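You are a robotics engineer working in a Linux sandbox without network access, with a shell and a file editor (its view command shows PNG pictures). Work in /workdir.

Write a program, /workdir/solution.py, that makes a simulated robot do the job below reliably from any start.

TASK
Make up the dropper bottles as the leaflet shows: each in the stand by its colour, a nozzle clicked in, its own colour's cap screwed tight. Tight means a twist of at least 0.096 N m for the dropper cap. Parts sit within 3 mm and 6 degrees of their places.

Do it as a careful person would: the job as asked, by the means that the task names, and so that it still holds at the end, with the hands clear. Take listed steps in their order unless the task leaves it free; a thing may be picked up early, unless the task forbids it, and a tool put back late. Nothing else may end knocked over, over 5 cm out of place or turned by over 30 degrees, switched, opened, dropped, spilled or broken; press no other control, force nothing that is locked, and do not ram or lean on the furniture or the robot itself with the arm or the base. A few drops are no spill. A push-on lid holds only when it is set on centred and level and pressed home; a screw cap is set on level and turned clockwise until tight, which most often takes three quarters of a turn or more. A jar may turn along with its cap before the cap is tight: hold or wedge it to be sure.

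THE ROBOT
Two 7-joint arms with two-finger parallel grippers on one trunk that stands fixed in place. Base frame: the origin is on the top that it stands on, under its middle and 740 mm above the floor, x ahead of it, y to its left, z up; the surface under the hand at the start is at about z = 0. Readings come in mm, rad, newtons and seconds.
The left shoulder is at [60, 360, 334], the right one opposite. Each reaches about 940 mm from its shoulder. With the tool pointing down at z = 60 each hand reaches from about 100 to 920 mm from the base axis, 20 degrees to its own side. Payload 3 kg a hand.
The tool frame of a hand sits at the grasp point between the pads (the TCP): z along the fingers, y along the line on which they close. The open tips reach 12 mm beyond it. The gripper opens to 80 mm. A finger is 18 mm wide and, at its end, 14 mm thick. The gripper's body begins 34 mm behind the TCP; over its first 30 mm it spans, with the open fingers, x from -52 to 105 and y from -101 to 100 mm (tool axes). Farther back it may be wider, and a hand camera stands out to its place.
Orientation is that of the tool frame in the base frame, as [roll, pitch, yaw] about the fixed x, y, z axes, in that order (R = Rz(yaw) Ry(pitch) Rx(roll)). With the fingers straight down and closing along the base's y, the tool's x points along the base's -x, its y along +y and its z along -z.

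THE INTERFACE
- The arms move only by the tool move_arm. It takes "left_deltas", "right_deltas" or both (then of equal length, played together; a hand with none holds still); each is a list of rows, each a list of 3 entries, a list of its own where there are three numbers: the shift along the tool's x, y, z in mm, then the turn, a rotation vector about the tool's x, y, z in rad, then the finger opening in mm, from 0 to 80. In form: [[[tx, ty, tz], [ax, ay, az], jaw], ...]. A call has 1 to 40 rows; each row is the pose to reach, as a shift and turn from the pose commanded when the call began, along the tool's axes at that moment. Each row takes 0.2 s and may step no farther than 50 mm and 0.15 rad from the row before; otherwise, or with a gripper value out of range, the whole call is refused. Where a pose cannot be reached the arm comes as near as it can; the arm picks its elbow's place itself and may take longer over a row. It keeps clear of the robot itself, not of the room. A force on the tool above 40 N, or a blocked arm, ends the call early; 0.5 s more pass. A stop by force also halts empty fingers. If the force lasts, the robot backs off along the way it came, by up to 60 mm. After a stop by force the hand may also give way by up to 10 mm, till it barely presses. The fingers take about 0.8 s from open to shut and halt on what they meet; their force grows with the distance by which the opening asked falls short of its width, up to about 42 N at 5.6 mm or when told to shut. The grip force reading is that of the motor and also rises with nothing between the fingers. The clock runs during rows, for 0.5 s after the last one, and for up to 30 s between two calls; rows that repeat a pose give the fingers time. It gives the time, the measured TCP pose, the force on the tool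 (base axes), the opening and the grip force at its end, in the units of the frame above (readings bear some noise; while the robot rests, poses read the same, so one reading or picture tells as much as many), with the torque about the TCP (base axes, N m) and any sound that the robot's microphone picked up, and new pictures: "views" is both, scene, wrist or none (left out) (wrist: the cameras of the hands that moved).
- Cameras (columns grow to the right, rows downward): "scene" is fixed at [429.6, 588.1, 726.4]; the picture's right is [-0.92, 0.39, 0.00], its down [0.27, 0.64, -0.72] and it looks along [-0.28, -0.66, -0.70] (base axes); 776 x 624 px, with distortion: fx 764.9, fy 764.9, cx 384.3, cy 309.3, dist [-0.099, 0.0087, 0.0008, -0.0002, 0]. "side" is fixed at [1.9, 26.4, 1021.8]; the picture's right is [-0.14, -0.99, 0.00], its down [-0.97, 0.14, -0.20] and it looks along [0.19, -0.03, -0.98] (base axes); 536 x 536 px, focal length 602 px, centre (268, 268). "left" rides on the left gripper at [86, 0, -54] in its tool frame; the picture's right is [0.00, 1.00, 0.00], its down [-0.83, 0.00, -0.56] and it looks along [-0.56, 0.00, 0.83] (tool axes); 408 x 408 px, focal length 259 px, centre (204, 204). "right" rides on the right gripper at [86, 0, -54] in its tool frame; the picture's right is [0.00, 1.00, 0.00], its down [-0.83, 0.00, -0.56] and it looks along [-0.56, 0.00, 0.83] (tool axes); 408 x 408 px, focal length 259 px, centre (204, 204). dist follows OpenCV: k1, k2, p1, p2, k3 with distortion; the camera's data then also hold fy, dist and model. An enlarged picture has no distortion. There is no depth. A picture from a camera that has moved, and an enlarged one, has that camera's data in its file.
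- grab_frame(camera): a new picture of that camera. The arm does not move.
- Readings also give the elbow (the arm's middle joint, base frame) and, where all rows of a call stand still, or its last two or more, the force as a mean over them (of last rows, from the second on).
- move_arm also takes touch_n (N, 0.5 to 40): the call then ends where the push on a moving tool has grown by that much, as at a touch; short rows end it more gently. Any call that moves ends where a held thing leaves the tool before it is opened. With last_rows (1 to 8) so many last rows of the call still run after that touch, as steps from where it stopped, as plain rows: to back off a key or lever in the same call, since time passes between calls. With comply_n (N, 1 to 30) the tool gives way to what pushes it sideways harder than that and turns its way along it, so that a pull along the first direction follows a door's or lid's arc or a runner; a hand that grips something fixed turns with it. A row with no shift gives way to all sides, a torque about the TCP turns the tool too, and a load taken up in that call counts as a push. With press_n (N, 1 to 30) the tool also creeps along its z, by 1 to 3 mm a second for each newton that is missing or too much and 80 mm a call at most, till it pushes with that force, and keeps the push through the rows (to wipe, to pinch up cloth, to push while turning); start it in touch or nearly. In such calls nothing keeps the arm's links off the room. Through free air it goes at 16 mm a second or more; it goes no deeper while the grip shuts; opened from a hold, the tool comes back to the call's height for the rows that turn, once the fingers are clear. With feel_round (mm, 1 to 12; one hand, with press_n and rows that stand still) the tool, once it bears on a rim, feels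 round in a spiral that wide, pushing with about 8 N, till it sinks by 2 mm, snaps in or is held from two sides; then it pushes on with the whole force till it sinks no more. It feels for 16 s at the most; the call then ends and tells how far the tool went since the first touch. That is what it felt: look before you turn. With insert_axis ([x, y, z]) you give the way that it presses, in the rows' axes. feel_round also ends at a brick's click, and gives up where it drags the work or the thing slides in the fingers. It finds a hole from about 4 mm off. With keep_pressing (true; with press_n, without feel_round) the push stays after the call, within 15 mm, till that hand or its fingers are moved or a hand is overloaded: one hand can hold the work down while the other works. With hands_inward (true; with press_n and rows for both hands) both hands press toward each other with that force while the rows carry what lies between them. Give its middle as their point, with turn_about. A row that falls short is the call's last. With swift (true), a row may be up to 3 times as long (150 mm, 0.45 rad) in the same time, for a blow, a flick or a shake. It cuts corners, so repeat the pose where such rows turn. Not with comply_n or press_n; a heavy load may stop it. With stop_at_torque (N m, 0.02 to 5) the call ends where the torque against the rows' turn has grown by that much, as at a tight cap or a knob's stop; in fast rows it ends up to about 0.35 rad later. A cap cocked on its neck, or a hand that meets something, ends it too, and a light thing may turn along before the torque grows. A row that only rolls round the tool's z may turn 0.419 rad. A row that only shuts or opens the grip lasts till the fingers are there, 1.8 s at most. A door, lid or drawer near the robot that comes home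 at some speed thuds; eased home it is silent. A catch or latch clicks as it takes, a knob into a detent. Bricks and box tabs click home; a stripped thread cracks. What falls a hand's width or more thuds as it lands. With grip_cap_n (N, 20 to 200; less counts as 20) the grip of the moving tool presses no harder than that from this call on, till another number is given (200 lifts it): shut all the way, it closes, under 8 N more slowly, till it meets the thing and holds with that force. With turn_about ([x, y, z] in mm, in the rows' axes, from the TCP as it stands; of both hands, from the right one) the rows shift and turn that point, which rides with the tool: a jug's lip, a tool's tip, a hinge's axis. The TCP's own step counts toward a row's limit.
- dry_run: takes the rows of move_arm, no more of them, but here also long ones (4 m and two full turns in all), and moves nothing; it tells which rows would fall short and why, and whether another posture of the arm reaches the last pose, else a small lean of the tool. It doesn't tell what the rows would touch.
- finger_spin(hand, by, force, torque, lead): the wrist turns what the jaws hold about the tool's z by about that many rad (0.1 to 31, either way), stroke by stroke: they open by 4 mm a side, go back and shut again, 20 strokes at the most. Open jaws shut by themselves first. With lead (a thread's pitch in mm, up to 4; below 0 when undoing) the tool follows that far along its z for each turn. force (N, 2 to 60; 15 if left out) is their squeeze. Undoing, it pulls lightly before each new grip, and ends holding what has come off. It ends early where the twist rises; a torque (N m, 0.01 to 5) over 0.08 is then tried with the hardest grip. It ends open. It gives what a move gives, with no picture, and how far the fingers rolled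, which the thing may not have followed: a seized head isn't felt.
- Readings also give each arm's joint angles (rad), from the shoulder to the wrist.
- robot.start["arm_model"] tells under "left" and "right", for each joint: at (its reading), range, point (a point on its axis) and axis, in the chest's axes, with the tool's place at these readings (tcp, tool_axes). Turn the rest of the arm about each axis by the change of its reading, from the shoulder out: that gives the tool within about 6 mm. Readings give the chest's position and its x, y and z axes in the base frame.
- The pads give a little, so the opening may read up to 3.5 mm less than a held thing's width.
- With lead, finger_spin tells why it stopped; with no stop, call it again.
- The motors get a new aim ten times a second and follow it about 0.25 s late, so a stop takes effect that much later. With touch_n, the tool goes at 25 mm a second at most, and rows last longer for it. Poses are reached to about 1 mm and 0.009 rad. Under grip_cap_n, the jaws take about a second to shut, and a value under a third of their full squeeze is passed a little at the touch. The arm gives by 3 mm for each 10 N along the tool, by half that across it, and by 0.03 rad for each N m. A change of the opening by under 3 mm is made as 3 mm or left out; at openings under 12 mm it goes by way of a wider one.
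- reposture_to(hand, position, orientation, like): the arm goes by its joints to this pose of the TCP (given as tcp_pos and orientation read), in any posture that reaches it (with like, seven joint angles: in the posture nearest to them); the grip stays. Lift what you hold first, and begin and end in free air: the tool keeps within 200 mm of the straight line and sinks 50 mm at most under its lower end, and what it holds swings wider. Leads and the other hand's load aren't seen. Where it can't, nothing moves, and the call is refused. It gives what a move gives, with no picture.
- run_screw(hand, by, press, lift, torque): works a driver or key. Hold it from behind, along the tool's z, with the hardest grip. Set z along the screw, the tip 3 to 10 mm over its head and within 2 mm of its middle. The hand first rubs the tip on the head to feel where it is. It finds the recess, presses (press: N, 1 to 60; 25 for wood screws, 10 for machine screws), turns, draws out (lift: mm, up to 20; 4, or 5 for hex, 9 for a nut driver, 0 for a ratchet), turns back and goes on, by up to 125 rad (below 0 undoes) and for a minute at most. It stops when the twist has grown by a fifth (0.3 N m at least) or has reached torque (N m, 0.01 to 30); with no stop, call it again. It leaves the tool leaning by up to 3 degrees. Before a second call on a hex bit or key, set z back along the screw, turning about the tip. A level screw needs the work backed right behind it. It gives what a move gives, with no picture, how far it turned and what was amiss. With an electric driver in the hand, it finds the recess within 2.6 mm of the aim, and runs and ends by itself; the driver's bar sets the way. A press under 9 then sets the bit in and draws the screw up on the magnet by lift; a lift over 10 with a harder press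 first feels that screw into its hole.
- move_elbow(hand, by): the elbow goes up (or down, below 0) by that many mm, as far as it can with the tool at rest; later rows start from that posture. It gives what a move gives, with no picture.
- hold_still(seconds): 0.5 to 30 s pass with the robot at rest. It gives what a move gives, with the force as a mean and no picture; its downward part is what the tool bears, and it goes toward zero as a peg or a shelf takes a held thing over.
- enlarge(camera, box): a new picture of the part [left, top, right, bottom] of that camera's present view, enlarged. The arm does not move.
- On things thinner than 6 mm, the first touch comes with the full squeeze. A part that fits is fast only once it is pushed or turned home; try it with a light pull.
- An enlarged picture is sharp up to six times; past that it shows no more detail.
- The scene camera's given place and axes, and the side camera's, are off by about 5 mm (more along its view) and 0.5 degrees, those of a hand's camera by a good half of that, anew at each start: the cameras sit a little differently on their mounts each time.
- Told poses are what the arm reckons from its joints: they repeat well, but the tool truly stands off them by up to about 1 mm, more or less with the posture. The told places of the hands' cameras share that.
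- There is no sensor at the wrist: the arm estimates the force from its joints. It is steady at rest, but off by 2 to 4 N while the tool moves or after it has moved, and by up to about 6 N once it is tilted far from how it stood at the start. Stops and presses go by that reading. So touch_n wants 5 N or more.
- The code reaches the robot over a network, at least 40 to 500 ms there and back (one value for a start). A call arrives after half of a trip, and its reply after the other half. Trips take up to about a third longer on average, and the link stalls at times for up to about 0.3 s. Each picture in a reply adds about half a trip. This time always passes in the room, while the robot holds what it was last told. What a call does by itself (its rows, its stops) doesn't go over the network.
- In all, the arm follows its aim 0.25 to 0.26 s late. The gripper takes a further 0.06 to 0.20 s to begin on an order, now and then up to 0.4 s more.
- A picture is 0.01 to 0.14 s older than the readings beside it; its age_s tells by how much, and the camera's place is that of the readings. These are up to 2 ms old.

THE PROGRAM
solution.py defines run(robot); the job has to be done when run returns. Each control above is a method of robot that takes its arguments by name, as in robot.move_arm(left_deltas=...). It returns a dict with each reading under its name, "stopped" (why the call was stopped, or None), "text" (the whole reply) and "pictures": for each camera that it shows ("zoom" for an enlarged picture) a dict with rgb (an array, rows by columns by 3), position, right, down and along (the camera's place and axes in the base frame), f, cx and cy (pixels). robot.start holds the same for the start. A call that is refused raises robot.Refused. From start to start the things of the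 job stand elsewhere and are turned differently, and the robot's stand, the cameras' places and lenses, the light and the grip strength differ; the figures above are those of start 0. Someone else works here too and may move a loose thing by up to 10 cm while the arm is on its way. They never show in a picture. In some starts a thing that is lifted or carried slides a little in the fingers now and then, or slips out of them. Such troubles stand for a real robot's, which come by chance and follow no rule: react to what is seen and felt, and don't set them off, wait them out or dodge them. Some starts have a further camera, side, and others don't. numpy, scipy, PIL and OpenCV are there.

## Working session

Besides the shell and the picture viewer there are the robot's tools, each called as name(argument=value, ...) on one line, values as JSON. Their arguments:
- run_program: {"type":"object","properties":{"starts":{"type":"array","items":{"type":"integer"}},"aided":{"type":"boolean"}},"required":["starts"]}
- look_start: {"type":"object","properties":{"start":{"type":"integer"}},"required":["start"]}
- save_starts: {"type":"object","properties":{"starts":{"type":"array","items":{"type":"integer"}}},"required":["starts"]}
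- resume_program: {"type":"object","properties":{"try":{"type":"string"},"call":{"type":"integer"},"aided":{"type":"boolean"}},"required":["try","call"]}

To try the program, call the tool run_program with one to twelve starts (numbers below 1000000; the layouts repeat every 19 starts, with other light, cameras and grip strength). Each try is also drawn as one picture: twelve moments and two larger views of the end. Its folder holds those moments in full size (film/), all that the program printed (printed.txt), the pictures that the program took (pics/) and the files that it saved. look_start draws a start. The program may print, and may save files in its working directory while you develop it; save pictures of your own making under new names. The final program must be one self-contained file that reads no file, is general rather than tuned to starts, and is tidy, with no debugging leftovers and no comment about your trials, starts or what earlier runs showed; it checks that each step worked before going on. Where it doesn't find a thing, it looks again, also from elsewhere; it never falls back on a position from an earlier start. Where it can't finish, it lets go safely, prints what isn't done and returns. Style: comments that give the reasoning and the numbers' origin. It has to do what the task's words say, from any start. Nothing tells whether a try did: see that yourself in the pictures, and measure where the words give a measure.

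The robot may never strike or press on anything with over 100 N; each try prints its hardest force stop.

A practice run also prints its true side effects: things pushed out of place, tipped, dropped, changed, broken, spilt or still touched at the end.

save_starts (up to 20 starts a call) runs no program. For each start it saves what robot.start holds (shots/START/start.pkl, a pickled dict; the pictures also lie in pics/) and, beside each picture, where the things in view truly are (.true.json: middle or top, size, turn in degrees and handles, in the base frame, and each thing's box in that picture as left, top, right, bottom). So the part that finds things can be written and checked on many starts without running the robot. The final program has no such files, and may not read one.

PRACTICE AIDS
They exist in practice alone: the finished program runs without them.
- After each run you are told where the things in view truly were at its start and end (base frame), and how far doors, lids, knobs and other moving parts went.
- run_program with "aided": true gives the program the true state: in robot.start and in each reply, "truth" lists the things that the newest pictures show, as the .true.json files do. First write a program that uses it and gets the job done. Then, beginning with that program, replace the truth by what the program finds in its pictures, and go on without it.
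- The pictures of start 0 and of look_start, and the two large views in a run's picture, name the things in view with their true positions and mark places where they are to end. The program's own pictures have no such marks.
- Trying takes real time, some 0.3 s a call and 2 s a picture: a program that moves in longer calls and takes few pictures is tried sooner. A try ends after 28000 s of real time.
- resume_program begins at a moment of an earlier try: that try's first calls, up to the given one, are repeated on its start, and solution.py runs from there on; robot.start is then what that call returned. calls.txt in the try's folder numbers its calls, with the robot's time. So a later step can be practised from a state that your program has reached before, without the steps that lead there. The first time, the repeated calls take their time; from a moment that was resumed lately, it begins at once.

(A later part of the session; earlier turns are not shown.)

```bash
cd /workdir && cat src/p6_plan.py src/p0_head.py
```

```text
# ---------------------------------------------------------------- planning

STANDOFF = 90.      # a straight approach along the fingers begins this far back
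SKIM = 1.           # the fingertips stay this far over what a part lies on
LIFT = 40.          # enough to clear the stand, the holder and whatever lies beside the part
# A part is put in by a grasp from the top along its axis: the TCP's height in the part's frame, and the width there.
# The fingertips end 0.8 mm over the nozzle's flange, at the cap's middle, and 16 mm over the stand for a bottle.
TOP_GRASP = {'nozzle': (FLANGE_HEIGHT + TIP + 0.8, 2 * NOZZLE_RADIUS), 'cap': (13.5, 2 * CAP_RADIUS),
             'bottle': (50., 2 * BOTTLE_HALF)}
# A lying part is taken by its lower end, to leave the top to the other hand: the height that the fingers stay under
# in the part's frame, how deep they reach beside the axis, the width there, and the slants that keep the hands apart.
END_GRASP = {'nozzle': (-1, 6, 2 * PLUG_RADIUS, (0, -0.27)), 'cap': (-1, 12, 2 * CAP_RADIUS, (0, -0.25, -0.45)),
             'bottle': (28, 12, 2 * BOTTLE_HALF, (0, -0.3))}
# How far over its seat a part hovers, so that it does not hide the seat, and where it is about to go in.
HOVER = {'bottle': 70., 'nozzle': 35., 'cap': 60.}
ENTRY = {'bottle': 27., 'nozzle': 13., 'cap': 17.}

# use: 'fit' if the part can be put in with this grasp, 'give' if it can be handed over, 'move' if only set down again.
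# hold: the tool's pose in the part's frame. Costs have no unit; at 5 or so a thing is only just possible.
Grasp = namedtuple('Grasp', 'use hold width opening cost')
Way = namedtuple('Way', 'cost arm grasp joints')
DIRECT, ANY = ('fit', 'give'), ('fit', 'give', 'move')


# To the pads a cap feels twelve-sided, and it lies on one of its flats. A grip across its corners reads up to 0.9 mm
# less and can jam a corner in a pad's groove, as can a grip dead square on the flats; a little askew is safe.
FACET, ASKEW = np.pi / 6, 0.05


def off_flats(opening):
    """By how much a grip that reads this opening misses a cap's flats: from 7 to 15 degrees, or 0 if it is on them."""
    short = 2 * CAP_RADIUS - opening
    return 0. if short < 0.1 else min(0.08 + 0.22 * short, FACET / 2)


def top_hold(kind, roll=0., pitch=0.):
    return shift(z=TOP_GRASP[kind][0]) @ turn(Z * roll) @ turn(Y * (np.pi + pitch))


def rolls(kind):
    return np.linspace(0, 2 * np.pi, 4 if kind == 'bottle' else 24, endpoint=False)


def pinch(part, height, skew, lean):
    """A hold over that point of a part's axis, with the fingers across the axis but for the skew, and leaning.

    The TCP stays 4 mm short of the axis, and farther if the fingertips would come too near what the part lies on.
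    """
    tool = shift(*carry(part.place, (0, 0, height))) @ turn(Z * (part.azimuth + skew)) @ turn(Y * (np.pi + lean))
    tips = tool[2, 3] + TIP * tool[2, 2] - FINGER_HALF * abs(tool[2, 0])
    return inverse(part.place) @ tool @ shift(z=min((tips - max(part.lowest, 0) - SKIM) / abs(tool[2, 2]), -4))


def direct_grasps(part):
    """The grasps of a resting part that lead on to its seat: use, hold, width and cost."""
    kind, rise = part.kind, np.arcsin(np.clip(part.axis[2], -1, 1))
    if rise > 1.4:
        for roll, pitch in itertools.product(rolls(kind), np.arange(-3, 4) * 0.25 if kind == 'bottle' else [0]):
            yield 'fit', top_hold(kind, roll, pitch), TOP_GRASP[kind][1], 4 * abs(pitch)
        for roll in np.arange(12) * np.pi / 6 if kind == 'bottle' else ():      # by the neck, from any side
            yield 'fit', shift(z=26) @ top_hold(kind, roll), 2 * NECK_RADIUS, 4
    elif rise < -1.4 and kind == 'cap':
        for roll in rolls(kind):
            yield 'give', turn(Y * np.pi) @ top_hold(kind, roll), 2 * CAP_RADIUS, 0
    elif not part.leans:
        limit, depth, width, slants = END_GRASP[kind]
        for slant in slants:
            height = limit - FINGER_HALF / np.cos(slant) - depth * abs(np.tan(slant))
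            yield 'give', pinch(part, height, 0, slant - rise), width, 6 * abs(slant)


def moving_grasps(part):
    """To get a part out of a tight spot, it may be pinched across, lengthwise or, if it is a nozzle, in between."""
    if part.kind == 'bottle' and part.axis[2] > 0.5:
        return
    points = np.vstack([np.linspace(piece[:-48], piece[48:], 12).reshape(-1, 3)[::2] for piece in part.shape.pieces])
    count = 12 if part.kind == 'nozzle' or abs(part.axis[2]) > 0.9 else 4
    for skew, lean, aside in itertools.product(np.arange(count) * 2 * np.pi / count, np.arange(-2, 3) * 0.2, (-4, 0, 4)):
        hold = pinch(part, FLANGE_HEIGHT if part.kind == 'nozzle' else part.shape.middle[2], skew, lean) @ shift(aside)
        x, y, _ = carry(inverse(hold), points).T
        y = y[np.abs(x) < FINGER_HALF + 1.5]
        if len(y) and np.ptp(y) < 60:
            yield 'move', hold @ shift(y=y.min() + np.ptp(y) / 2), np.ptp(y), 3 * abs(np.sin(skew)) + 2 * abs(lean) + abs(aside) / 8


def grasps(part, uses):
    """All grasps for these uses, whether or not there is room: with 6 mm of play a side, or with 3 if need be."""
    found = itertools.chain(direct_grasps(part), moving_grasps(part) if 'move' in uses else ())
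    return [Grasp(use, hold, width, width + play, cost + extra)
            for use, hold, width, cost in found if use in uses for play, extra in ((12, 0), (6, 1.5))]


def hand_room(tools, openings, blocks):
    """Room round the fingers, which may skim the table, and round the rest of the hand.

    The robot's own guard halts a hand 6 to 30 mm from an arm's base, so the room there counts half.
    """
    fingers, hand = placed(tools, finger_points(openings)), placed(tools, HAND_POINTS)
    return (np.where(fingers[..., 2].min(1) > SKIM / 2, clearance(fingers, blocks + BASES), -1),
            np.min([clearance(hand, blocks), clearance(hand, BASES) / 2, hand[..., 2].min(1)], 0))


def arm_room(arm, joints, blocks):
    balls, radii = arm.chain.balls(joints)
    return np.minimum(clearance(balls, blocks, radii), (balls[..., 2] - radii).min(1))


def postures(arm, paths, openings, blocks):
    """For short paths of tool poses (path, pose): the joints at the last pose and a cost, infinite if it can't be done.

    The fingers need 1.5 mm, since they go where things were measured closely; hand and arm need 4 mm.
    """
    paths = np.asarray(paths)
    openings = np.broadcast_to(openings, len(paths))
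    joints, costs, strain = np.zeros((len(paths), 7)), np.zeros(len(paths)), np.zeros(len(paths))
    for tools in paths.swapaxes(0, 1):
        alive = np.isfinite(costs)
        if alive.any():
            fingers, hand = hand_room(tools[alive], openings[alive], blocks)
            tight = 6 * (1 - np.minimum(fingers, 6) / 6) + 4 * (1 - np.minimum(hand, 16) / 16)
            costs[alive] = np.where((fingers > 1.5) & (hand > 4), np.maximum(costs[alive], tight), np.inf)
    for step, tools in enumerate(paths.swapaxes(0, 1)):
        alive = np.isfinite(costs)
        if alive.any():
            joints[alive], reached = arm.chain.solve(tools[alive], joints[alive] if step else None)
            spare = np.minimum(joints - arm.chain.low, arm.chain.high - joints).min(1)[alive]
            strain[alive] = np.maximum(strain[alive], 5 * (1 - spare / 0.35))
            costs[alive] += np.where(reached & (spare > 0.08) & (arm_room(arm, joints[alive], blocks) > 4), 0, np.inf)
    return joints, costs + strain


def approach_path(tool):
    return [tool, shift(z=LIFT) @ tool, tool @ shift(z=-20), tool @ shift(z=-50), tool @ shift(z=-STANDOFF)]


def ways_to_take(arm, part, options, blocks):
    """Those of the grasps that the arm has room for, each with its posture at the standoff."""
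    if not options:
        return []
    joints, costs = postures(arm, [approach_path(part.place @ grasp.hold) for grasp in options],
                             [grasp.opening for grasp in options], blocks)
    return [Way(cost + grasp.cost + 0.2 * np.abs(posture - arm.home).max(), arm, grasp, posture)
            for grasp, posture, cost in zip(options, joints, costs) if np.isfinite(cost)]


def way_to_seat(arm, kind, hold, seat, blocks):
    """The best turn of a part about its seat's axis: the cost, the turn and the posture in which it hovers."""
    turns = np.array([turn(Z * roll) for roll in rolls(kind)])
    paths = [[tool, tool @ shift(z=-60), shift(z=ENTRY[kind]) @ tool, shift(z=HOVER[kind]) @ tool]
             for tool in seat @ turns @ hold]
    joints, costs = postures(arm, paths, TOP_GRASP[kind][1] + 14, blocks)
    # A cap is to be turned a long way clockwise. Otherwise the less the last joint moves the better.
    costs += 0.1 * (arm.chain.roll_left(joints)[0] if kind == 'cap' else np.abs(joints[:, 6] - arm.joints[6]))
    return min(zip(costs, turns, joints), key=first)


def free_roll(arm, blocks):
    """How far the open hand can roll back and forth about its z, within the last joint's range and clear of things."""
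    spans = []
    for sign, spare in zip((-1, 1), arm.chain.roll_left(arm.joints)):
        angles = np.arange(0, max(spare - 0.3, 0.01), 0.1)
        fingers, hand = hand_room([arm.tool @ turn(Z * sign * angle) for angle in angles], [44] * len(angles), blocks)
        spans.append(angles[max(np.cumprod((fingers > 1.5) & (hand > 6)).sum() - 1, 0)])
    return spans


def meeting(giver, taker, near, blocks):
    """Where to hand the giver's load over: both postures and the taker's hold.

    The hands lean toward each other by the same angle. Low is best, since a part that slips then does not roll far.
    """
    part, hold = giver.load
    behind = -hold[:3, 2]
    rise = np.pi / 2 - angle_between(behind, Z) / 2
    end_on = behind[2] < -0.9
    side = np.arctan2(*hold[1::-1, 0] if end_on else behind[1::-1])     # this side of the part is turned up
    # Crossed fingers straighten a nozzle both ways; thicker parts leave room only for parallel ones.
    crossings = (np.pi / 2, -np.pi / 2) if part.kind == 'nozzle' or end_on else (0,)
    askew = ASKEW * (part.kind == 'cap')
    places = np.array([aimed(spot, heading(taker.side * np.pi / 2 + skew, rise), Z) @ turn(-Z * side)
                       for spot in corners((270, 330, 390), np.arange(-280, 281, 70), (110, 160, 230, 320))
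                       for skew in (-0.5, 0, 0.5)])
    tools = places @ hold
    giving, costs = postures(giver, np.stack([tools @ shift(z=-60), tools], 1), giver.opening + 10, blocks + [taker.base])
    costs += places[:, 2, 3] / 25 + sum(np.linalg.norm(places[:, :2, 3] - spot[:2], axis=1) for spot in near) / 150
    best = np.argsort(costs)[:80]
    options = []
    for grasp in (top_hold(part.kind, side + crossing + askew) for crossing in crossings):
        tools = places[best] @ grasp
        taking, more = postures(taker, np.stack([tools, tools @ shift(z=-STANDOFF)], 1), TOP_GRASP[part.kind][1] + 12,
                                blocks + [giver.base])
        more += tools[:, 0, 0] < -0.5       # a camera that faces the robot has no pale leaflet behind the part
        options += zip(costs[best] + more, giving[best], taking, itertools.repeat(grasp))
    cost, *found = min(options, key=first)
    if not np.isfinite(cost):
        raise Trouble(f'there is no room to hand the {part} over')
    return found


def ways_to_put(arm, part, hold, opening, blocks):
    """Free places for a part as it now rests, roomy and near ones first: its pose there, and the posture over it."""
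    spots = corners(np.arange(220, 461, 40), np.arange(-360, 361, 40), [10])
    low, high = (clearance(spots[:, None] + (0, 0, z), blocks, enough=150.) for z in (0, 60))
    costs = np.maximum(70 - low, 0) / 8 + (150 - high) / 20 + np.linalg.norm(spots - part.middle, axis=1) / 150
    level = shift(-part.middle[0], -part.middle[1], -part.lowest) @ part.place
    for spot in spots[low > 45][np.argsort(costs[low > 45])][:20]:
        places = [shift(*spot[:2]) @ turn(Z * angle) @ level for angle in np.arange(8) * np.pi / 4]
        paths = [np.roll(approach_path(place @ hold), -2, 0) for place in places]      # ends over the place
        joints, strain = postures(arm, paths, opening, blocks)
        yield from ((places[k], joints[k]) for k in np.argsort(strain) if strain[k] < 4)


def leg(arm, start, end, upright):
    """Postures and tool poses on the way by the joints, in steps that fit a row. upright: an axis to keep vertical."""
    count = int((np.abs(end - start) / ([0.055] * 4 + [0.13] * 3)).sum()) + 2
    joints = np.linspace(start, end, count)
    tools = arm.chain.forward(joints)[0]
    if upright is not None:
        for tool in tools:
            tool[:3, :3] = turn(np.cross(tool[:3, :3] @ upright, Z))[:3, :3] @ tool[:3, :3]
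    return joints, tools


def route(arm, goal, blocks):
    """The lowest way to a posture that keeps 25 mm of room, or near its ends as much as those have.

    Gives its legs, and whether the load is to be kept upright on them.
    """
    ends = np.array([arm.joints, goal])
    tools = arm.chain.forward(ends)[0]
    load, upright = np.zeros((1, 3)), None
    if arm.load:
        part, hold = arm.load
        load = carry(inverse(hold), np.vstack(part.shape.pieces)[::5])
        if part.kind == 'bottle' and min((tool @ inverse(hold))[2, 2] for tool in tools) > 0.95:
            upright = inverse(hold)[:3, 2]      # an open bottle is carried level
    options = []
    for arch, height in itertools.product((0, 0.25, 0.5, None), (0, 130, 180, 250, 340)):
        raised, reached = arm.chain.solve([shift(z=max(height - tool[2, 3], 0)) @ tool for tool in tools], ends)
        used = reached & (height > tools[:, 2, 3] + 10)
        if height and not used.any():
            continue
        # Between the raised ends the way may arch, with the shoulder leaning back, or lead by the home posture.
        middle = np.where(used[:, None], raised, ends).mean(0)
        vias = [arm.home] if arch is None else [middle - arch * np.eye(7)[1]] if arch else []
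        stops = [ends[0], *raised[:1][used[:1]], *vias, *raised[1:][used[1:]], goal]
        legs = [leg(arm, start, end, upright) for start, end in zip(stops, stops[1:])]
        joints, poses = (np.concatenate(column) for column in zip(*legs))
        points = placed(poses, np.vstack([finger_points(arm.opening)[0], HAND_POINTS, load]))
        room = np.min([clearance(points, blocks + BASES), points[..., 2].min(1), arm_room(arm, joints, blocks)], 0)
        gone = np.r_[0, np.cumsum(np.linalg.norm(np.diff(points, axis=0), axis=2).max(1))]
        slack = (room - np.minimum(25, np.minimum(room[0] + gone / 8, room[-1] + (gone[-1] - gone) / 8) - 3)).min()
        if slack >= 0:
            return legs, upright is not None
        if room.min() > min(room[0], room[-1], 8) - 1:
            options.append((slack, legs))
    if not options:
        raise Trouble(f'there is no free way for the {arm.name} arm')
    return max(options, key=first)[1], upright is not None
"""Make up three dropper bottles: bottles into the stand, nozzles clicked in, caps screwed tight.

Lengths are in mm, angles in rad, forces in N. A pose is a 4 x 4 matrix in the base frame.
"""
import copy
import itertools
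from collections import Counter, namedtuple

import cv2
import numpy as np
from scipy.optimize import least_squares
from scipy.spatial.transform import Rotation


class Trouble(Exception):
    """A step did not work; the caller may look again and retry."""


class Changed(Trouble):
    """The plan will not do, but nothing on the table has been disturbed."""


def first(entry):
    return entry[0]
```

```bash
cd /workdir && cat src/p4_arm.py src/p2_shapes.py
```

```text
# ---------------------------------------------------------------- the arms

TIP = 12.                 # the fingertips reach this far beyond the TCP
FINGER_HALF = 9.          # half a finger's width
PALM = -34.               # where the gripper's body begins


def finger_points(openings):
    """For each opening, the fingers' surface in the tool frame: 14 mm thick at the tip, about 26 mm at the root."""
    finger = np.vstack([corners(np.linspace(-FINGER_HALF, FINGER_HALF, 4),
                                np.linspace(0, np.interp(z, (PALM, -6, TIP), (26, 15.5, 14)), 3), [z])
                        for z in (TIP, 7, 1, -6, -14, -24)])
    finger = finger + np.reshape(openings, (-1, 1, 1)) / 2 * Y
    return np.concatenate([finger, finger * (1, -1, 1)], 1)


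# The rest of the hand, by its least and greatest corners in the tool frame; together they have the told spans.
HAND_BOXES = np.array([((-32, -101, -100), (32, 101, PALM)),    # body
                       ((-52, -45, -72), (-32, 45, -39)),       # the block on its back
                       ((50, -22, -88), (106, 22, -44))])       # camera
HAND_POINTS = np.vstack([corners(*[np.linspace(low[k], high[k], int((high[k] - low[k]) / 16) + 2) for k in (0, 1)],
                                 (low[2], high[2])) for low, high in HAND_BOXES])
WRIST_BALLS = np.array([(0, 0, -135, 60), (0, 0, -175, 62), (0, 0, -225, 60)], float)    # x, y, z, radius
FOREARM_BALLS = ((0., 85), (0.25, 80), (0.5, 70), (0.75, 70), (1., 85))    # share of the way to the elbow, radius
BASES = [post(shift(60, y), 80, 0, 330) for y in (-360, 360)]              # the columns under the shoulders


class Chain:
    """An arm's kinematics, for many postures at once."""

    def __init__(self, model, chest):
        self.zero = np.array(model['at'])
        self.low, self.high = np.array(model['range']).T
        self.points = carry(chest, model['point'])
        self.axes = np.array([unit(chest[:3, :3] @ axis) for axis in model['axis']])
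        self.tool = chest @ aimed(model['tcp'], model['tool_axes'][2], model['tool_axes'][0])
        self.sense = np.sign(self.axes[6] @ self.tool[:3, 2])       # the two arms' last joints turn opposite ways

    def roll_left(self, joints):
        """How far the last joint lets the tool roll back, and on (clockwise, seen along the fingers)."""
        return (joints[..., 6] - self.low[6], self.high[6] - joints[..., 6])[::int(self.sense)]

    def forward(self, joints):
        """Tool poses, and a point and the direction of each joint's axis."""
        place = np.tile(np.eye(4), (len(joints), 1, 1))
        points, axes = [], []
        for point, axis, angles in zip(self.points, self.axes, (joints - self.zero).T):
            points.append(place[:, :3, :3] @ point + place[:, :3, 3])
            axes.append(place[:, :3, :3] @ axis)
            cross = np.cross(np.eye(3), axis)
            place[:, :3, :3] @= (np.eye(3) + np.sin(angles)[:, None, None] * cross
                                 + (1 - np.cos(angles))[:, None, None] * (cross @ cross))
            place[:, :3, 3] = points[-1] - place[:, :3, :3] @ point
        return place @ self.tool, np.stack(points, 1), np.stack(axes, 1)

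    def solve(self, goals, seeds=None):
        """Postures for the goals by damped least squares, and which of them truly get there.

        Without seeds the search starts elbow up and facing the goal, and the last joint is wrapped into its range.
        """
        goals = np.asarray(goals)
        if seeds is None:
            wrist = goals[:, :2, 3] - 200 * goals[:, :2, 2] - self.points[0, :2]
            joints = np.tile([0, 0, 0, 2.2, 0, 1., 0], (len(goals), 1))
            joints[:, 0] = np.arctan2(wrist[:, 1], wrist[:, 0]) * np.sign(self.axes[0, 2])
        else:
            joints = np.broadcast_to(seeds, (len(goals), 7)).copy()
        low, high = self.low + 0.06, self.high - 0.06
        middle = (low + high) / 2
        for count in range(36 if seeds is None else 16):
            tools, points, axes = self.forward(joints)
            errors = np.c_[(goals[:, :3, 3] - tools[:, :3, 3]) / 300,
                           rotation_of(goals[:, :3, :3] @ tools[:, :3, :3].transpose(0, 2, 1))]
            slopes = np.concatenate([np.cross(axes, tools[:, None, :3, 3] - points) / 300, axes], 2)
            loose = seeds is None and count < 12
            # The spare freedom keeps the elbow up and the joints off their stops.
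            drift = 0.3 * (np.clip(joints, low + 0.3, high - 0.3) - joints)
            drift[:, 2] -= 0.15 * joints[:, 2]
            drift[:, 6] *= not loose
            wanted = errors - np.einsum('nji,nj->ni', slopes, drift)
            gram = slopes.transpose(0, 2, 1) @ slopes + 1e-4 * np.eye(6)
            step = drift + (slopes @ np.linalg.solve(gram, wanted[..., None]))[..., 0]
            joints = joints + step / np.maximum(np.abs(step).max(1, keepdims=True) / 0.5, 1)
            if loose:
                joints[:, 6] = (joints[:, 6] - middle[6] + np.pi) % (2 * np.pi) + middle[6] - np.pi
            joints[:, :7 - loose] = np.clip(joints, low, high)[:, :7 - loose]
        return joints, np.linalg.norm(errors, axis=1) < 0.006

    def balls(self, joints):
        """Centres and radii of the balls that wrap wrist and forearm."""
        tools, points, _ = self.forward(joints)
        wrist = WRIST_BALLS[:, :3] @ tools[:, :3, :3].transpose(0, 2, 1) + tools[:, None, :3, 3]
        shares, radii = np.array(FOREARM_BALLS).T
        forearm = points[:, 5, None] + shares[:, None] * (points[:, 3] - points[:, 5])[:, None]
        return np.concatenate([wrist, forearm], 1), np.r_[WRIST_BALLS[:, 3], radii]


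def clearance(points, blocks, radii=0., enough=40.):
    """For each set of points, the least distance to the blocks (enough at most)."""
    room = np.full(len(points), enough)
    middles = (points.min(1) + points.max(1)) / 2
    extents = np.linalg.norm(points.max(1) - middles, axis=1) + np.max(radii)
    for block in blocks:
        near = block.distance(middles) < extents + room
        if near.any():
            room[near] = np.minimum(room[near], (block.distance(points[near]) - radii).min(1))
    return room


def placed(tools, points):
    tools = np.asarray(tools)
    return points @ tools[:, :3, :3].transpose(0, 2, 1) + tools[:, None, :3, 3]


def finger_blocks(tool, opening):
    """Each finger as its end, and its thicker root."""
    return [Block(tool @ shift(0, side * (opening / 2 + half), z), (FINGER_HALF, half, length))
            for side in (-1, 1) for half, z, length in ((7.5, 3, 9), (13, -20, 14))]


def hand_blocks(tool, opening):
    return finger_blocks(tool, opening) + [Block(tool @ shift(*(low + high) / 2), (high - low) / 2)
                                           for low, high in HAND_BOXES] + [post(tool, 50, -270, -100)]


def pointing_down(x, y, z, tilt):
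    """A tool pose with the fingers closing along y and tilted toward the robot, so that the camera looks down."""
    return shift(x, y, z) @ turn(Y * (np.pi + tilt))


class Arm:
    """One arm with its gripper and camera. Both arms share the dict of the latest readings."""

    def __init__(self, robot, name, readings):
        self.robot, self.name, self.readings = robot, name, readings
        self.side = 1 if name == 'left' else -1
        axes = readings['chest axes']
        self.chain = Chain(readings['arm_model'][name], aimed(readings['chest position'], axes[2], axes[0]))
        self.base = BASES[self.side > 0]
        self.home = self.chain.solve([pointing_down(340, self.side * 400, 500, 0.3)])[0][0]    # clear of the other arm
        self.mount, self.table = MOUNT, None    # the camera's seat, and the table's colour in its pictures
        self.jaw = self.gripped = 80.           # the opening asked, and the one read at the last grasp
        self.load = None                        # the part that it holds, and the tool's pose in that part's frame
        self.exit = None                        # while it is among things: the pose to which it can go straight back
        self.still = False
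        self.sounds = ''

    @property
    def tool(self):
        place = shift(*self.readings[self.name + '_tcp_pos'])
        place[:3, :3] = Rotation.from_euler('xyz', self.readings[self.name + '_orientation']).as_matrix()
        return place

    @property
    def joints(self):
        return np.array(self.readings[self.name + '_joint angles'])

    @property
    def opening(self):
        return self.readings[self.name + '_grip_width']

    @property
    def force(self):
        return np.array(self.readings[self.name + '_contact_force'])

    @property
    def held(self):
        part, hold = self.load
        return part.at(self.tool @ inverse(hold))

    def blocks(self, joints):
        """The whole arm in that posture, for the other arm to miss."""
        tools, points, axes = self.chain.forward(joints[None])
        shoulder, elbow, wrist = points[0, [1, 3, 5]]
        links = [post(aimed(start, end - start), 70, -60, np.linalg.norm(end - start) + 60)
                 for start, end in ((shoulder, elbow), (elbow, wrist))]
        return [self.base, post(aimed(shoulder, axes[0, 1]), 62, -130, 130)] + links + hand_blocks(tools[0], self.opening)

    def call(self, control, **arguments):
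        try:
            reply = getattr(self.robot, control)(**arguments)
        except self.robot.Refused as refusal:
            raise Changed(f'the {self.name} arm refuses: {refusal}') from None
        self.readings.update(reply)
        self.still = control == 'hold_still'
        self.sounds += ''.join(line for line in reply['text'].split('\n') if line.startswith('heard'))
        if self.load and self.opening < 3:
            part, self.load = self.load[0], None
            raise Trouble(f'the {part} slipped out of the {self.name} hand')
        return reply

    def rest(self):
        if not self.still:
            self.call('hold_still', seconds=0.5)

    def step(self, steps, **options):
        """One row for each step from the pose last commanded, which under a force is not the pose reached."""
        rows = [[step[:3, 3].tolist(), rotation_of(step).tolist(), float(self.jaw)] for step in steps]
        return self.call('move_arm', **{self.name + '_deltas': rows}, **options)

    def play(self, poses, **options):
        return self.step(inverse(self.tool) @ np.asarray(poses), **options)

    def line(self, goal, stride):
        """Poses from here to the goal, stride mm a row and turns in proportion (a row may be 50 mm, 0.15 rad)."""
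        distance, angle = apart(self.tool, goal)
        count = int(max(distance / stride, angle / min(0.13, stride / 150))) + 1
        return [between(self.tool, goal, (k + 1) / count) for k in range(count)]

    def follow(self, poses, **options):
        """Go through the poses. Trouble if the arm is stopped or falls short."""
        for start in range(0, len(poses), 20):
            reply = self.play(poses[start:start + 20], **options)
            if reply['stopped']:
                raise Trouble(f'the {self.name} arm was stopped: {reply["stopped"]}')
        distance, angle = apart(self.tool, poses[-1])
        if distance > 12 or angle > 0.08:
            raise Changed(f'the {self.name} arm fell short by {distance:.0f} mm and {angle:.2f} rad')

    def move(self, goal, stride=30., **options):
        self.follow(self.line(goal, stride), **options)

    def settle(self, goal, **options):
        """Go to the goal and take out what the joints' friction leaves, by halves since they move in jerks."""
        self.move(goal, 20, **options)
        for _ in range(4):
            self.rest()
            distance, angle = apart(self.tool, goal)
            if distance < 0.55 and angle < 0.008:
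                return
            self.move(between(self.tool, goal, 0.5 if distance < 2 else 1))
        distance, angle = apart(self.tool, goal)
        if distance > 1.5 or angle > 0.03:
            raise Trouble(f'the {self.name} arm cannot get to its place')

    def roll(self, angle):
        """Roll about the tool's z, for which a row may turn 0.419 rad."""
        count = int(abs(angle) / 0.35) + 1
        if self.step([turn(Z * angle * (k + 1) / count) for k in range(count)])['stopped']:
            raise Trouble(f'the {self.name} hand was stopped as it rolled')

    def withdraw(self):
        if self.exit is not None:
            goal, self.exit = self.exit, None
            self.move(goal, 15)

    def grip(self, opening, force=200):
        self.jaw = opening
        self.step([shift()], grip_cap_n=force)
        self.rest()

    def repose(self, joints):
        """Go by the joints to the last of these postures; in halves, if the robot will not do it in one."""
        tool = self.chain.forward(joints[-1:])[0][0]
        try:
            reply = self.call('reposture_to', hand=self.name, position=tool[:3, 3].tolist(), like=joints[-1].tolist(),
                              orientation=Rotation.from_matrix(tool[:3, :3]).as_euler('xyz').tolist())
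        except Changed:
            if len(joints) < 6:
                raise
            for half in np.array_split(joints, 2):
                self.repose(half)
            return
        if reply['stopped']:
            raise Trouble(f'the {self.name} arm was stopped: {reply["stopped"]}')

    def fingers(self):
        """The two fingers as convex pieces in the base frame, a little enlarged."""
        inner = self.opening / 2
        pieces = [np.r_[corners((-9.3, 9.3), (inner - 1, inner + 14.5), (-6, 10.5)),
                        corners((-7, 7), (inner - 1, inner + 14), [11.7])],
                  np.r_[corners((-9.3, 9.3), (inner + 7, inner + 15.5), [-5]),
                        corners((-11, 11), (inner + 1, inner + 27), [PALM])]]
        return [carry(self.tool, piece * (1, side, 1)) for piece in pieces for side in (-1, 1)]

    def picture(self, point=None, radius=None):
        """The whole picture or an enlarged one round that point (68 px of it at least: six times)."""
        self.rest()
        if point is None:
            return self.robot.grab_frame(camera=self.name)['pictures'][self.name]
        whole = self.readings['whole'][self.name]
        local = carry(inverse(self.tool @ self.mount), point)
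        size, scale = np.array(whole['rgb'].shape[1::-1]), whole['f'] / max(local[2], 1)
        half = int(np.clip(radius * scale, 34, size.min() // 2))
        u, v = np.clip(np.round([whole['cx'], whole['cy']] + local[:2] * scale), half, size - half).astype(int).tolist()
        return self.robot.enlarge(camera=self.name, box=[u - half, v - half, u + half, v + half])['pictures']['zoom']

    def look(self, point=None, radius=None):
        picture = self.picture(point, radius)
        return View(picture, self.tool @ self.mount, self.fingers(), self.table)

    def panorama(self):
        """The whole picture three times enlarged, from nine parts that are matched to it in exposure."""
        whole = self.picture()
        height, width = (size // 3 for size in whole['rgb'].shape[:2])
        tiles = []
        for v, u in itertools.product((0, height, 2 * height), (0, width, 2 * width)):
            tile = self.robot.enlarge(camera=self.name, box=[u, v, u + width, v + height])['pictures']['zoom']
            wanted, got = (cv2.resize(image, (12, 12), interpolation=cv2.INTER_AREA) + 1.
                           for image in (whole['rgb'][v:v + height, u:u + width], tile['rgb']))
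            gain = np.median(wanted / got, (0, 1))
            tiles.append(dict(tile, rgb=np.clip(tile['rgb'] * gain + 0.5, 0, 255).astype(np.uint8)))
        rgb = np.vstack([np.hstack([tile['rgb'] for tile in tiles[k:k + 3]]) for k in (0, 3, 6)])
        view = View(dict(tiles[0], rgb=rgb), self.tool @ self.mount, self.fingers(), self.table)
        if self.table is None:      # most of the strip in front of the robot is bare table
            pixels = view.project(corners(np.arange(150, 400, 10), np.arange(-450, 451, 10), [0]))
            view.table = self.table = [np.median(sample(channel, pixels[view.shows(pixels)]))
                                       for channel in (view.green, view.warm)]
        return view

    def calibrate(self):
        """Find the camera's seat from the fingers, nearly shut and wide open."""
        shots = []
        for opening, spots, radius in ((16, [0], 26), (80, [-47, 47], 15)):
            self.grip(opening)
            shots += [(self.picture(carry(self.tool, (8, y, 2)), radius), self.opening) for y in spots]
        self.mount = calibrate(shots)
# ---------------------------------------------------------------- the things of the job
# All sizes were measured by fitting outlines to enlarged pictures of the parts.

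COLOURS = ('red', 'yellow', 'blue')

# Nozzle: origin in the flange's underside, z toward the tip.
PLUG_RADIUS, PLUG_LENGTH, FLANGE_RADIUS, FLANGE_HEIGHT, NOZZLE_RADIUS, NOZZLE_TIP = 5.85, 7., 8.35, 2., 6.05, 26.
NOZZLE_RISE = -0.27             # of its axis when it lies on flange and tip
# Cap: origin in the middle, z toward the closed end.
CAP_RADIUS, CAP_HALF, CAP_BORE = 13., 21.5, 9.
# Bottle: origin in the middle of its foot. Its wall is clear, so what shows is the paint within.
BOTTLE_HALF, PAINT_HALF, BOTTLE_HEIGHT, NECK_RADIUS = 17., 16.25, 77.9, 8.55
# Stand: origin under its middle, x along the row of pockets, y from the dots to the pockets.
STAND_HALF, STAND_HEIGHT, PITCH, DOT_Y, POCKET_Y, POCKET_FLOOR = (105., 43.), 26., 64., -28., 9., 3.9
# Nozzle holder: origin under its middle, x along its three holes.
HOLDER_HALF, HOLDER_HEIGHT, HOLE_PITCH = (67.5, 25.), 16., 45.
# Leaflet: an A3 sheet that leans back; origin in the middle of its lower edge, x away from the robot.
LEAFLET_HALF, LEAFLET_LENGTH, LEAFLET_LEAN = 210., 297., 0.52


class Shape:
    """A solid as convex pieces. Marks are convex too, but lie on it in plain view."""

    def __init__(self, pieces, marks=()):
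        self.pieces, self.marks = list(pieces), list(marks)
        points = np.vstack(self.pieces + self.marks)
        self.middle = (points.min(0) + points.max(0)) / 2
        self.radius = np.linalg.norm(points - self.middle, axis=1).max()


NOZZLE = Shape([lathe((PLUG_RADIUS - 1, -PLUG_LENGTH), (PLUG_RADIUS, 1.2 - PLUG_LENGTH), (PLUG_RADIUS, 0)),
                lathe((FLANGE_RADIUS, 0), (FLANGE_RADIUS, FLANGE_HEIGHT)),
                lathe((NOZZLE_RADIUS, FLANGE_HEIGHT), (NOZZLE_RADIUS, 11), (2.45, 17)),
                lathe((2.45, 17), (1.35, NOZZLE_TIP))])
CAP = Shape([lathe((CAP_RADIUS - 0.5, -CAP_HALF), (CAP_RADIUS, 0.5 - CAP_HALF), (CAP_RADIUS, CAP_HALF - 1.6),
                   (CAP_RADIUS - 0.5, CAP_HALF - 0.5), (CAP_RADIUS - 1.6, CAP_HALF))])
NECK = Shape([], [lathe((NECK_RADIUS, 65.5), (NECK_RADIUS, BOTTLE_HEIGHT))])
BOTTLE = Shape([lathe((0.2, 0, PAINT_HALF - 3.3), (3.1, 3.3, PAINT_HALF), (3.1, 54.2, PAINT_HALF),
                      (0.7, 56.6, PAINT_HALF - 2.4)),
                lathe((15.8, 56.6), (NECK_RADIUS, 65.5))], NECK.marks)
STAND = Shape([lathe((1, 0, STAND_HALF), (1, STAND_HEIGHT, STAND_HALF))],
              [ring(7.5, STAND_HEIGHT) + (k * PITCH, DOT_Y, 0) for k in (-1, 0, 1)])
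HOLDER = Shape([lathe((0.5, 0, HOLDER_HALF), (0.5, HOLDER_HEIGHT, HOLDER_HALF))])
LEAFLET = Shape([carry(turn(Y * LEAFLET_LEAN), corners([0], (-LEAFLET_HALF, LEAFLET_HALF), (0, LEAFLET_LENGTH)) - (4, 0, 0))])
SHAPES = {'nozzle': NOZZLE, 'cap': CAP, 'bottle': BOTTLE, 'stand': STAND, 'holder': HOLDER, 'leaflet': LEAFLET}


def resting(kind, spot, level, azimuth, rise):
    """A part's pose with its middle over the spot, its axis along that heading and its lowest point on the level."""
    shape = SHAPES[kind]
    place = turn(Z * azimuth) @ turn(Y * (np.pi / 2 - rise))
    middle = carry(place, shape.middle)
    return shift(spot[0] - middle[0], spot[1] - middle[1], level - carry(place, np.vstack(shape.pieces))[:, 2].min()) @ place


class Thing:
    """leans: it does not lie or stand in its plain way, so its height and slant have to be measured too."""

    def __init__(self, kind, place, colour=None, leans=False):
        self.kind, self.place, self.colour, self.leans, self.shape = kind, place, colour, leans, SHAPES[kind]

    def __str__(self):
        return f'{self.colour} {self.kind}' if self.colour else self.kind

    def at(self, place):
        return Thing(self.kind, place, self.colour)

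    def laid_flat(self):
        return self.at(resting(self.kind, self.middle, 0, self.azimuth, NOZZLE_RISE if self.kind == 'nozzle' else 0))

    @property
    def middle(self):
        return carry(self.place, self.shape.middle)

    @property
    def axis(self):
        return self.place[:3, 2]

    @property
    def azimuth(self):
        return np.arctan2(self.axis[1], self.axis[0])

    @property
    def lowest(self):
        return carry(self.place, np.vstack(self.shape.pieces))[:, 2].min()

    def blocks(self):
        place = self.place
        if self.kind == 'nozzle':
            return [post(place, NOZZLE_RADIUS, -PLUG_LENGTH, 14), post(place, FLANGE_RADIUS, 0, FLANGE_HEIGHT),
                    post(place, 3, 14, NOZZLE_TIP)]
        if self.kind == 'cap':
            return [post(place, CAP_RADIUS, -CAP_HALF, CAP_HALF)]
        if self.kind == 'bottle':
            return [Block(place @ shift(z=29), (BOTTLE_HALF, BOTTLE_HALF, 29), 4), post(place, 9, 58, BOTTLE_HEIGHT)]
        if self.kind == 'leaflet':      # the sheet, a little steeper to be safe, and its foot behind it
            return [Block(place @ turn(Y * (LEAFLET_LEAN - 0.03)) @ shift(55, 0, 150), (60, LEAFLET_HALF + 2, 155)),
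                    Block(place @ shift(95), (100, LEAFLET_HALF + 2, 3))]
        half, height = (STAND_HALF, STAND_HEIGHT) if self.kind == 'stand' else (HOLDER_HALF, HOLDER_HEIGHT)
        return [Block(place @ shift(z=height / 2), (*half, height / 2))]


def blocks_of(things):
    return [block for thing in things for block in thing.blocks()]
```

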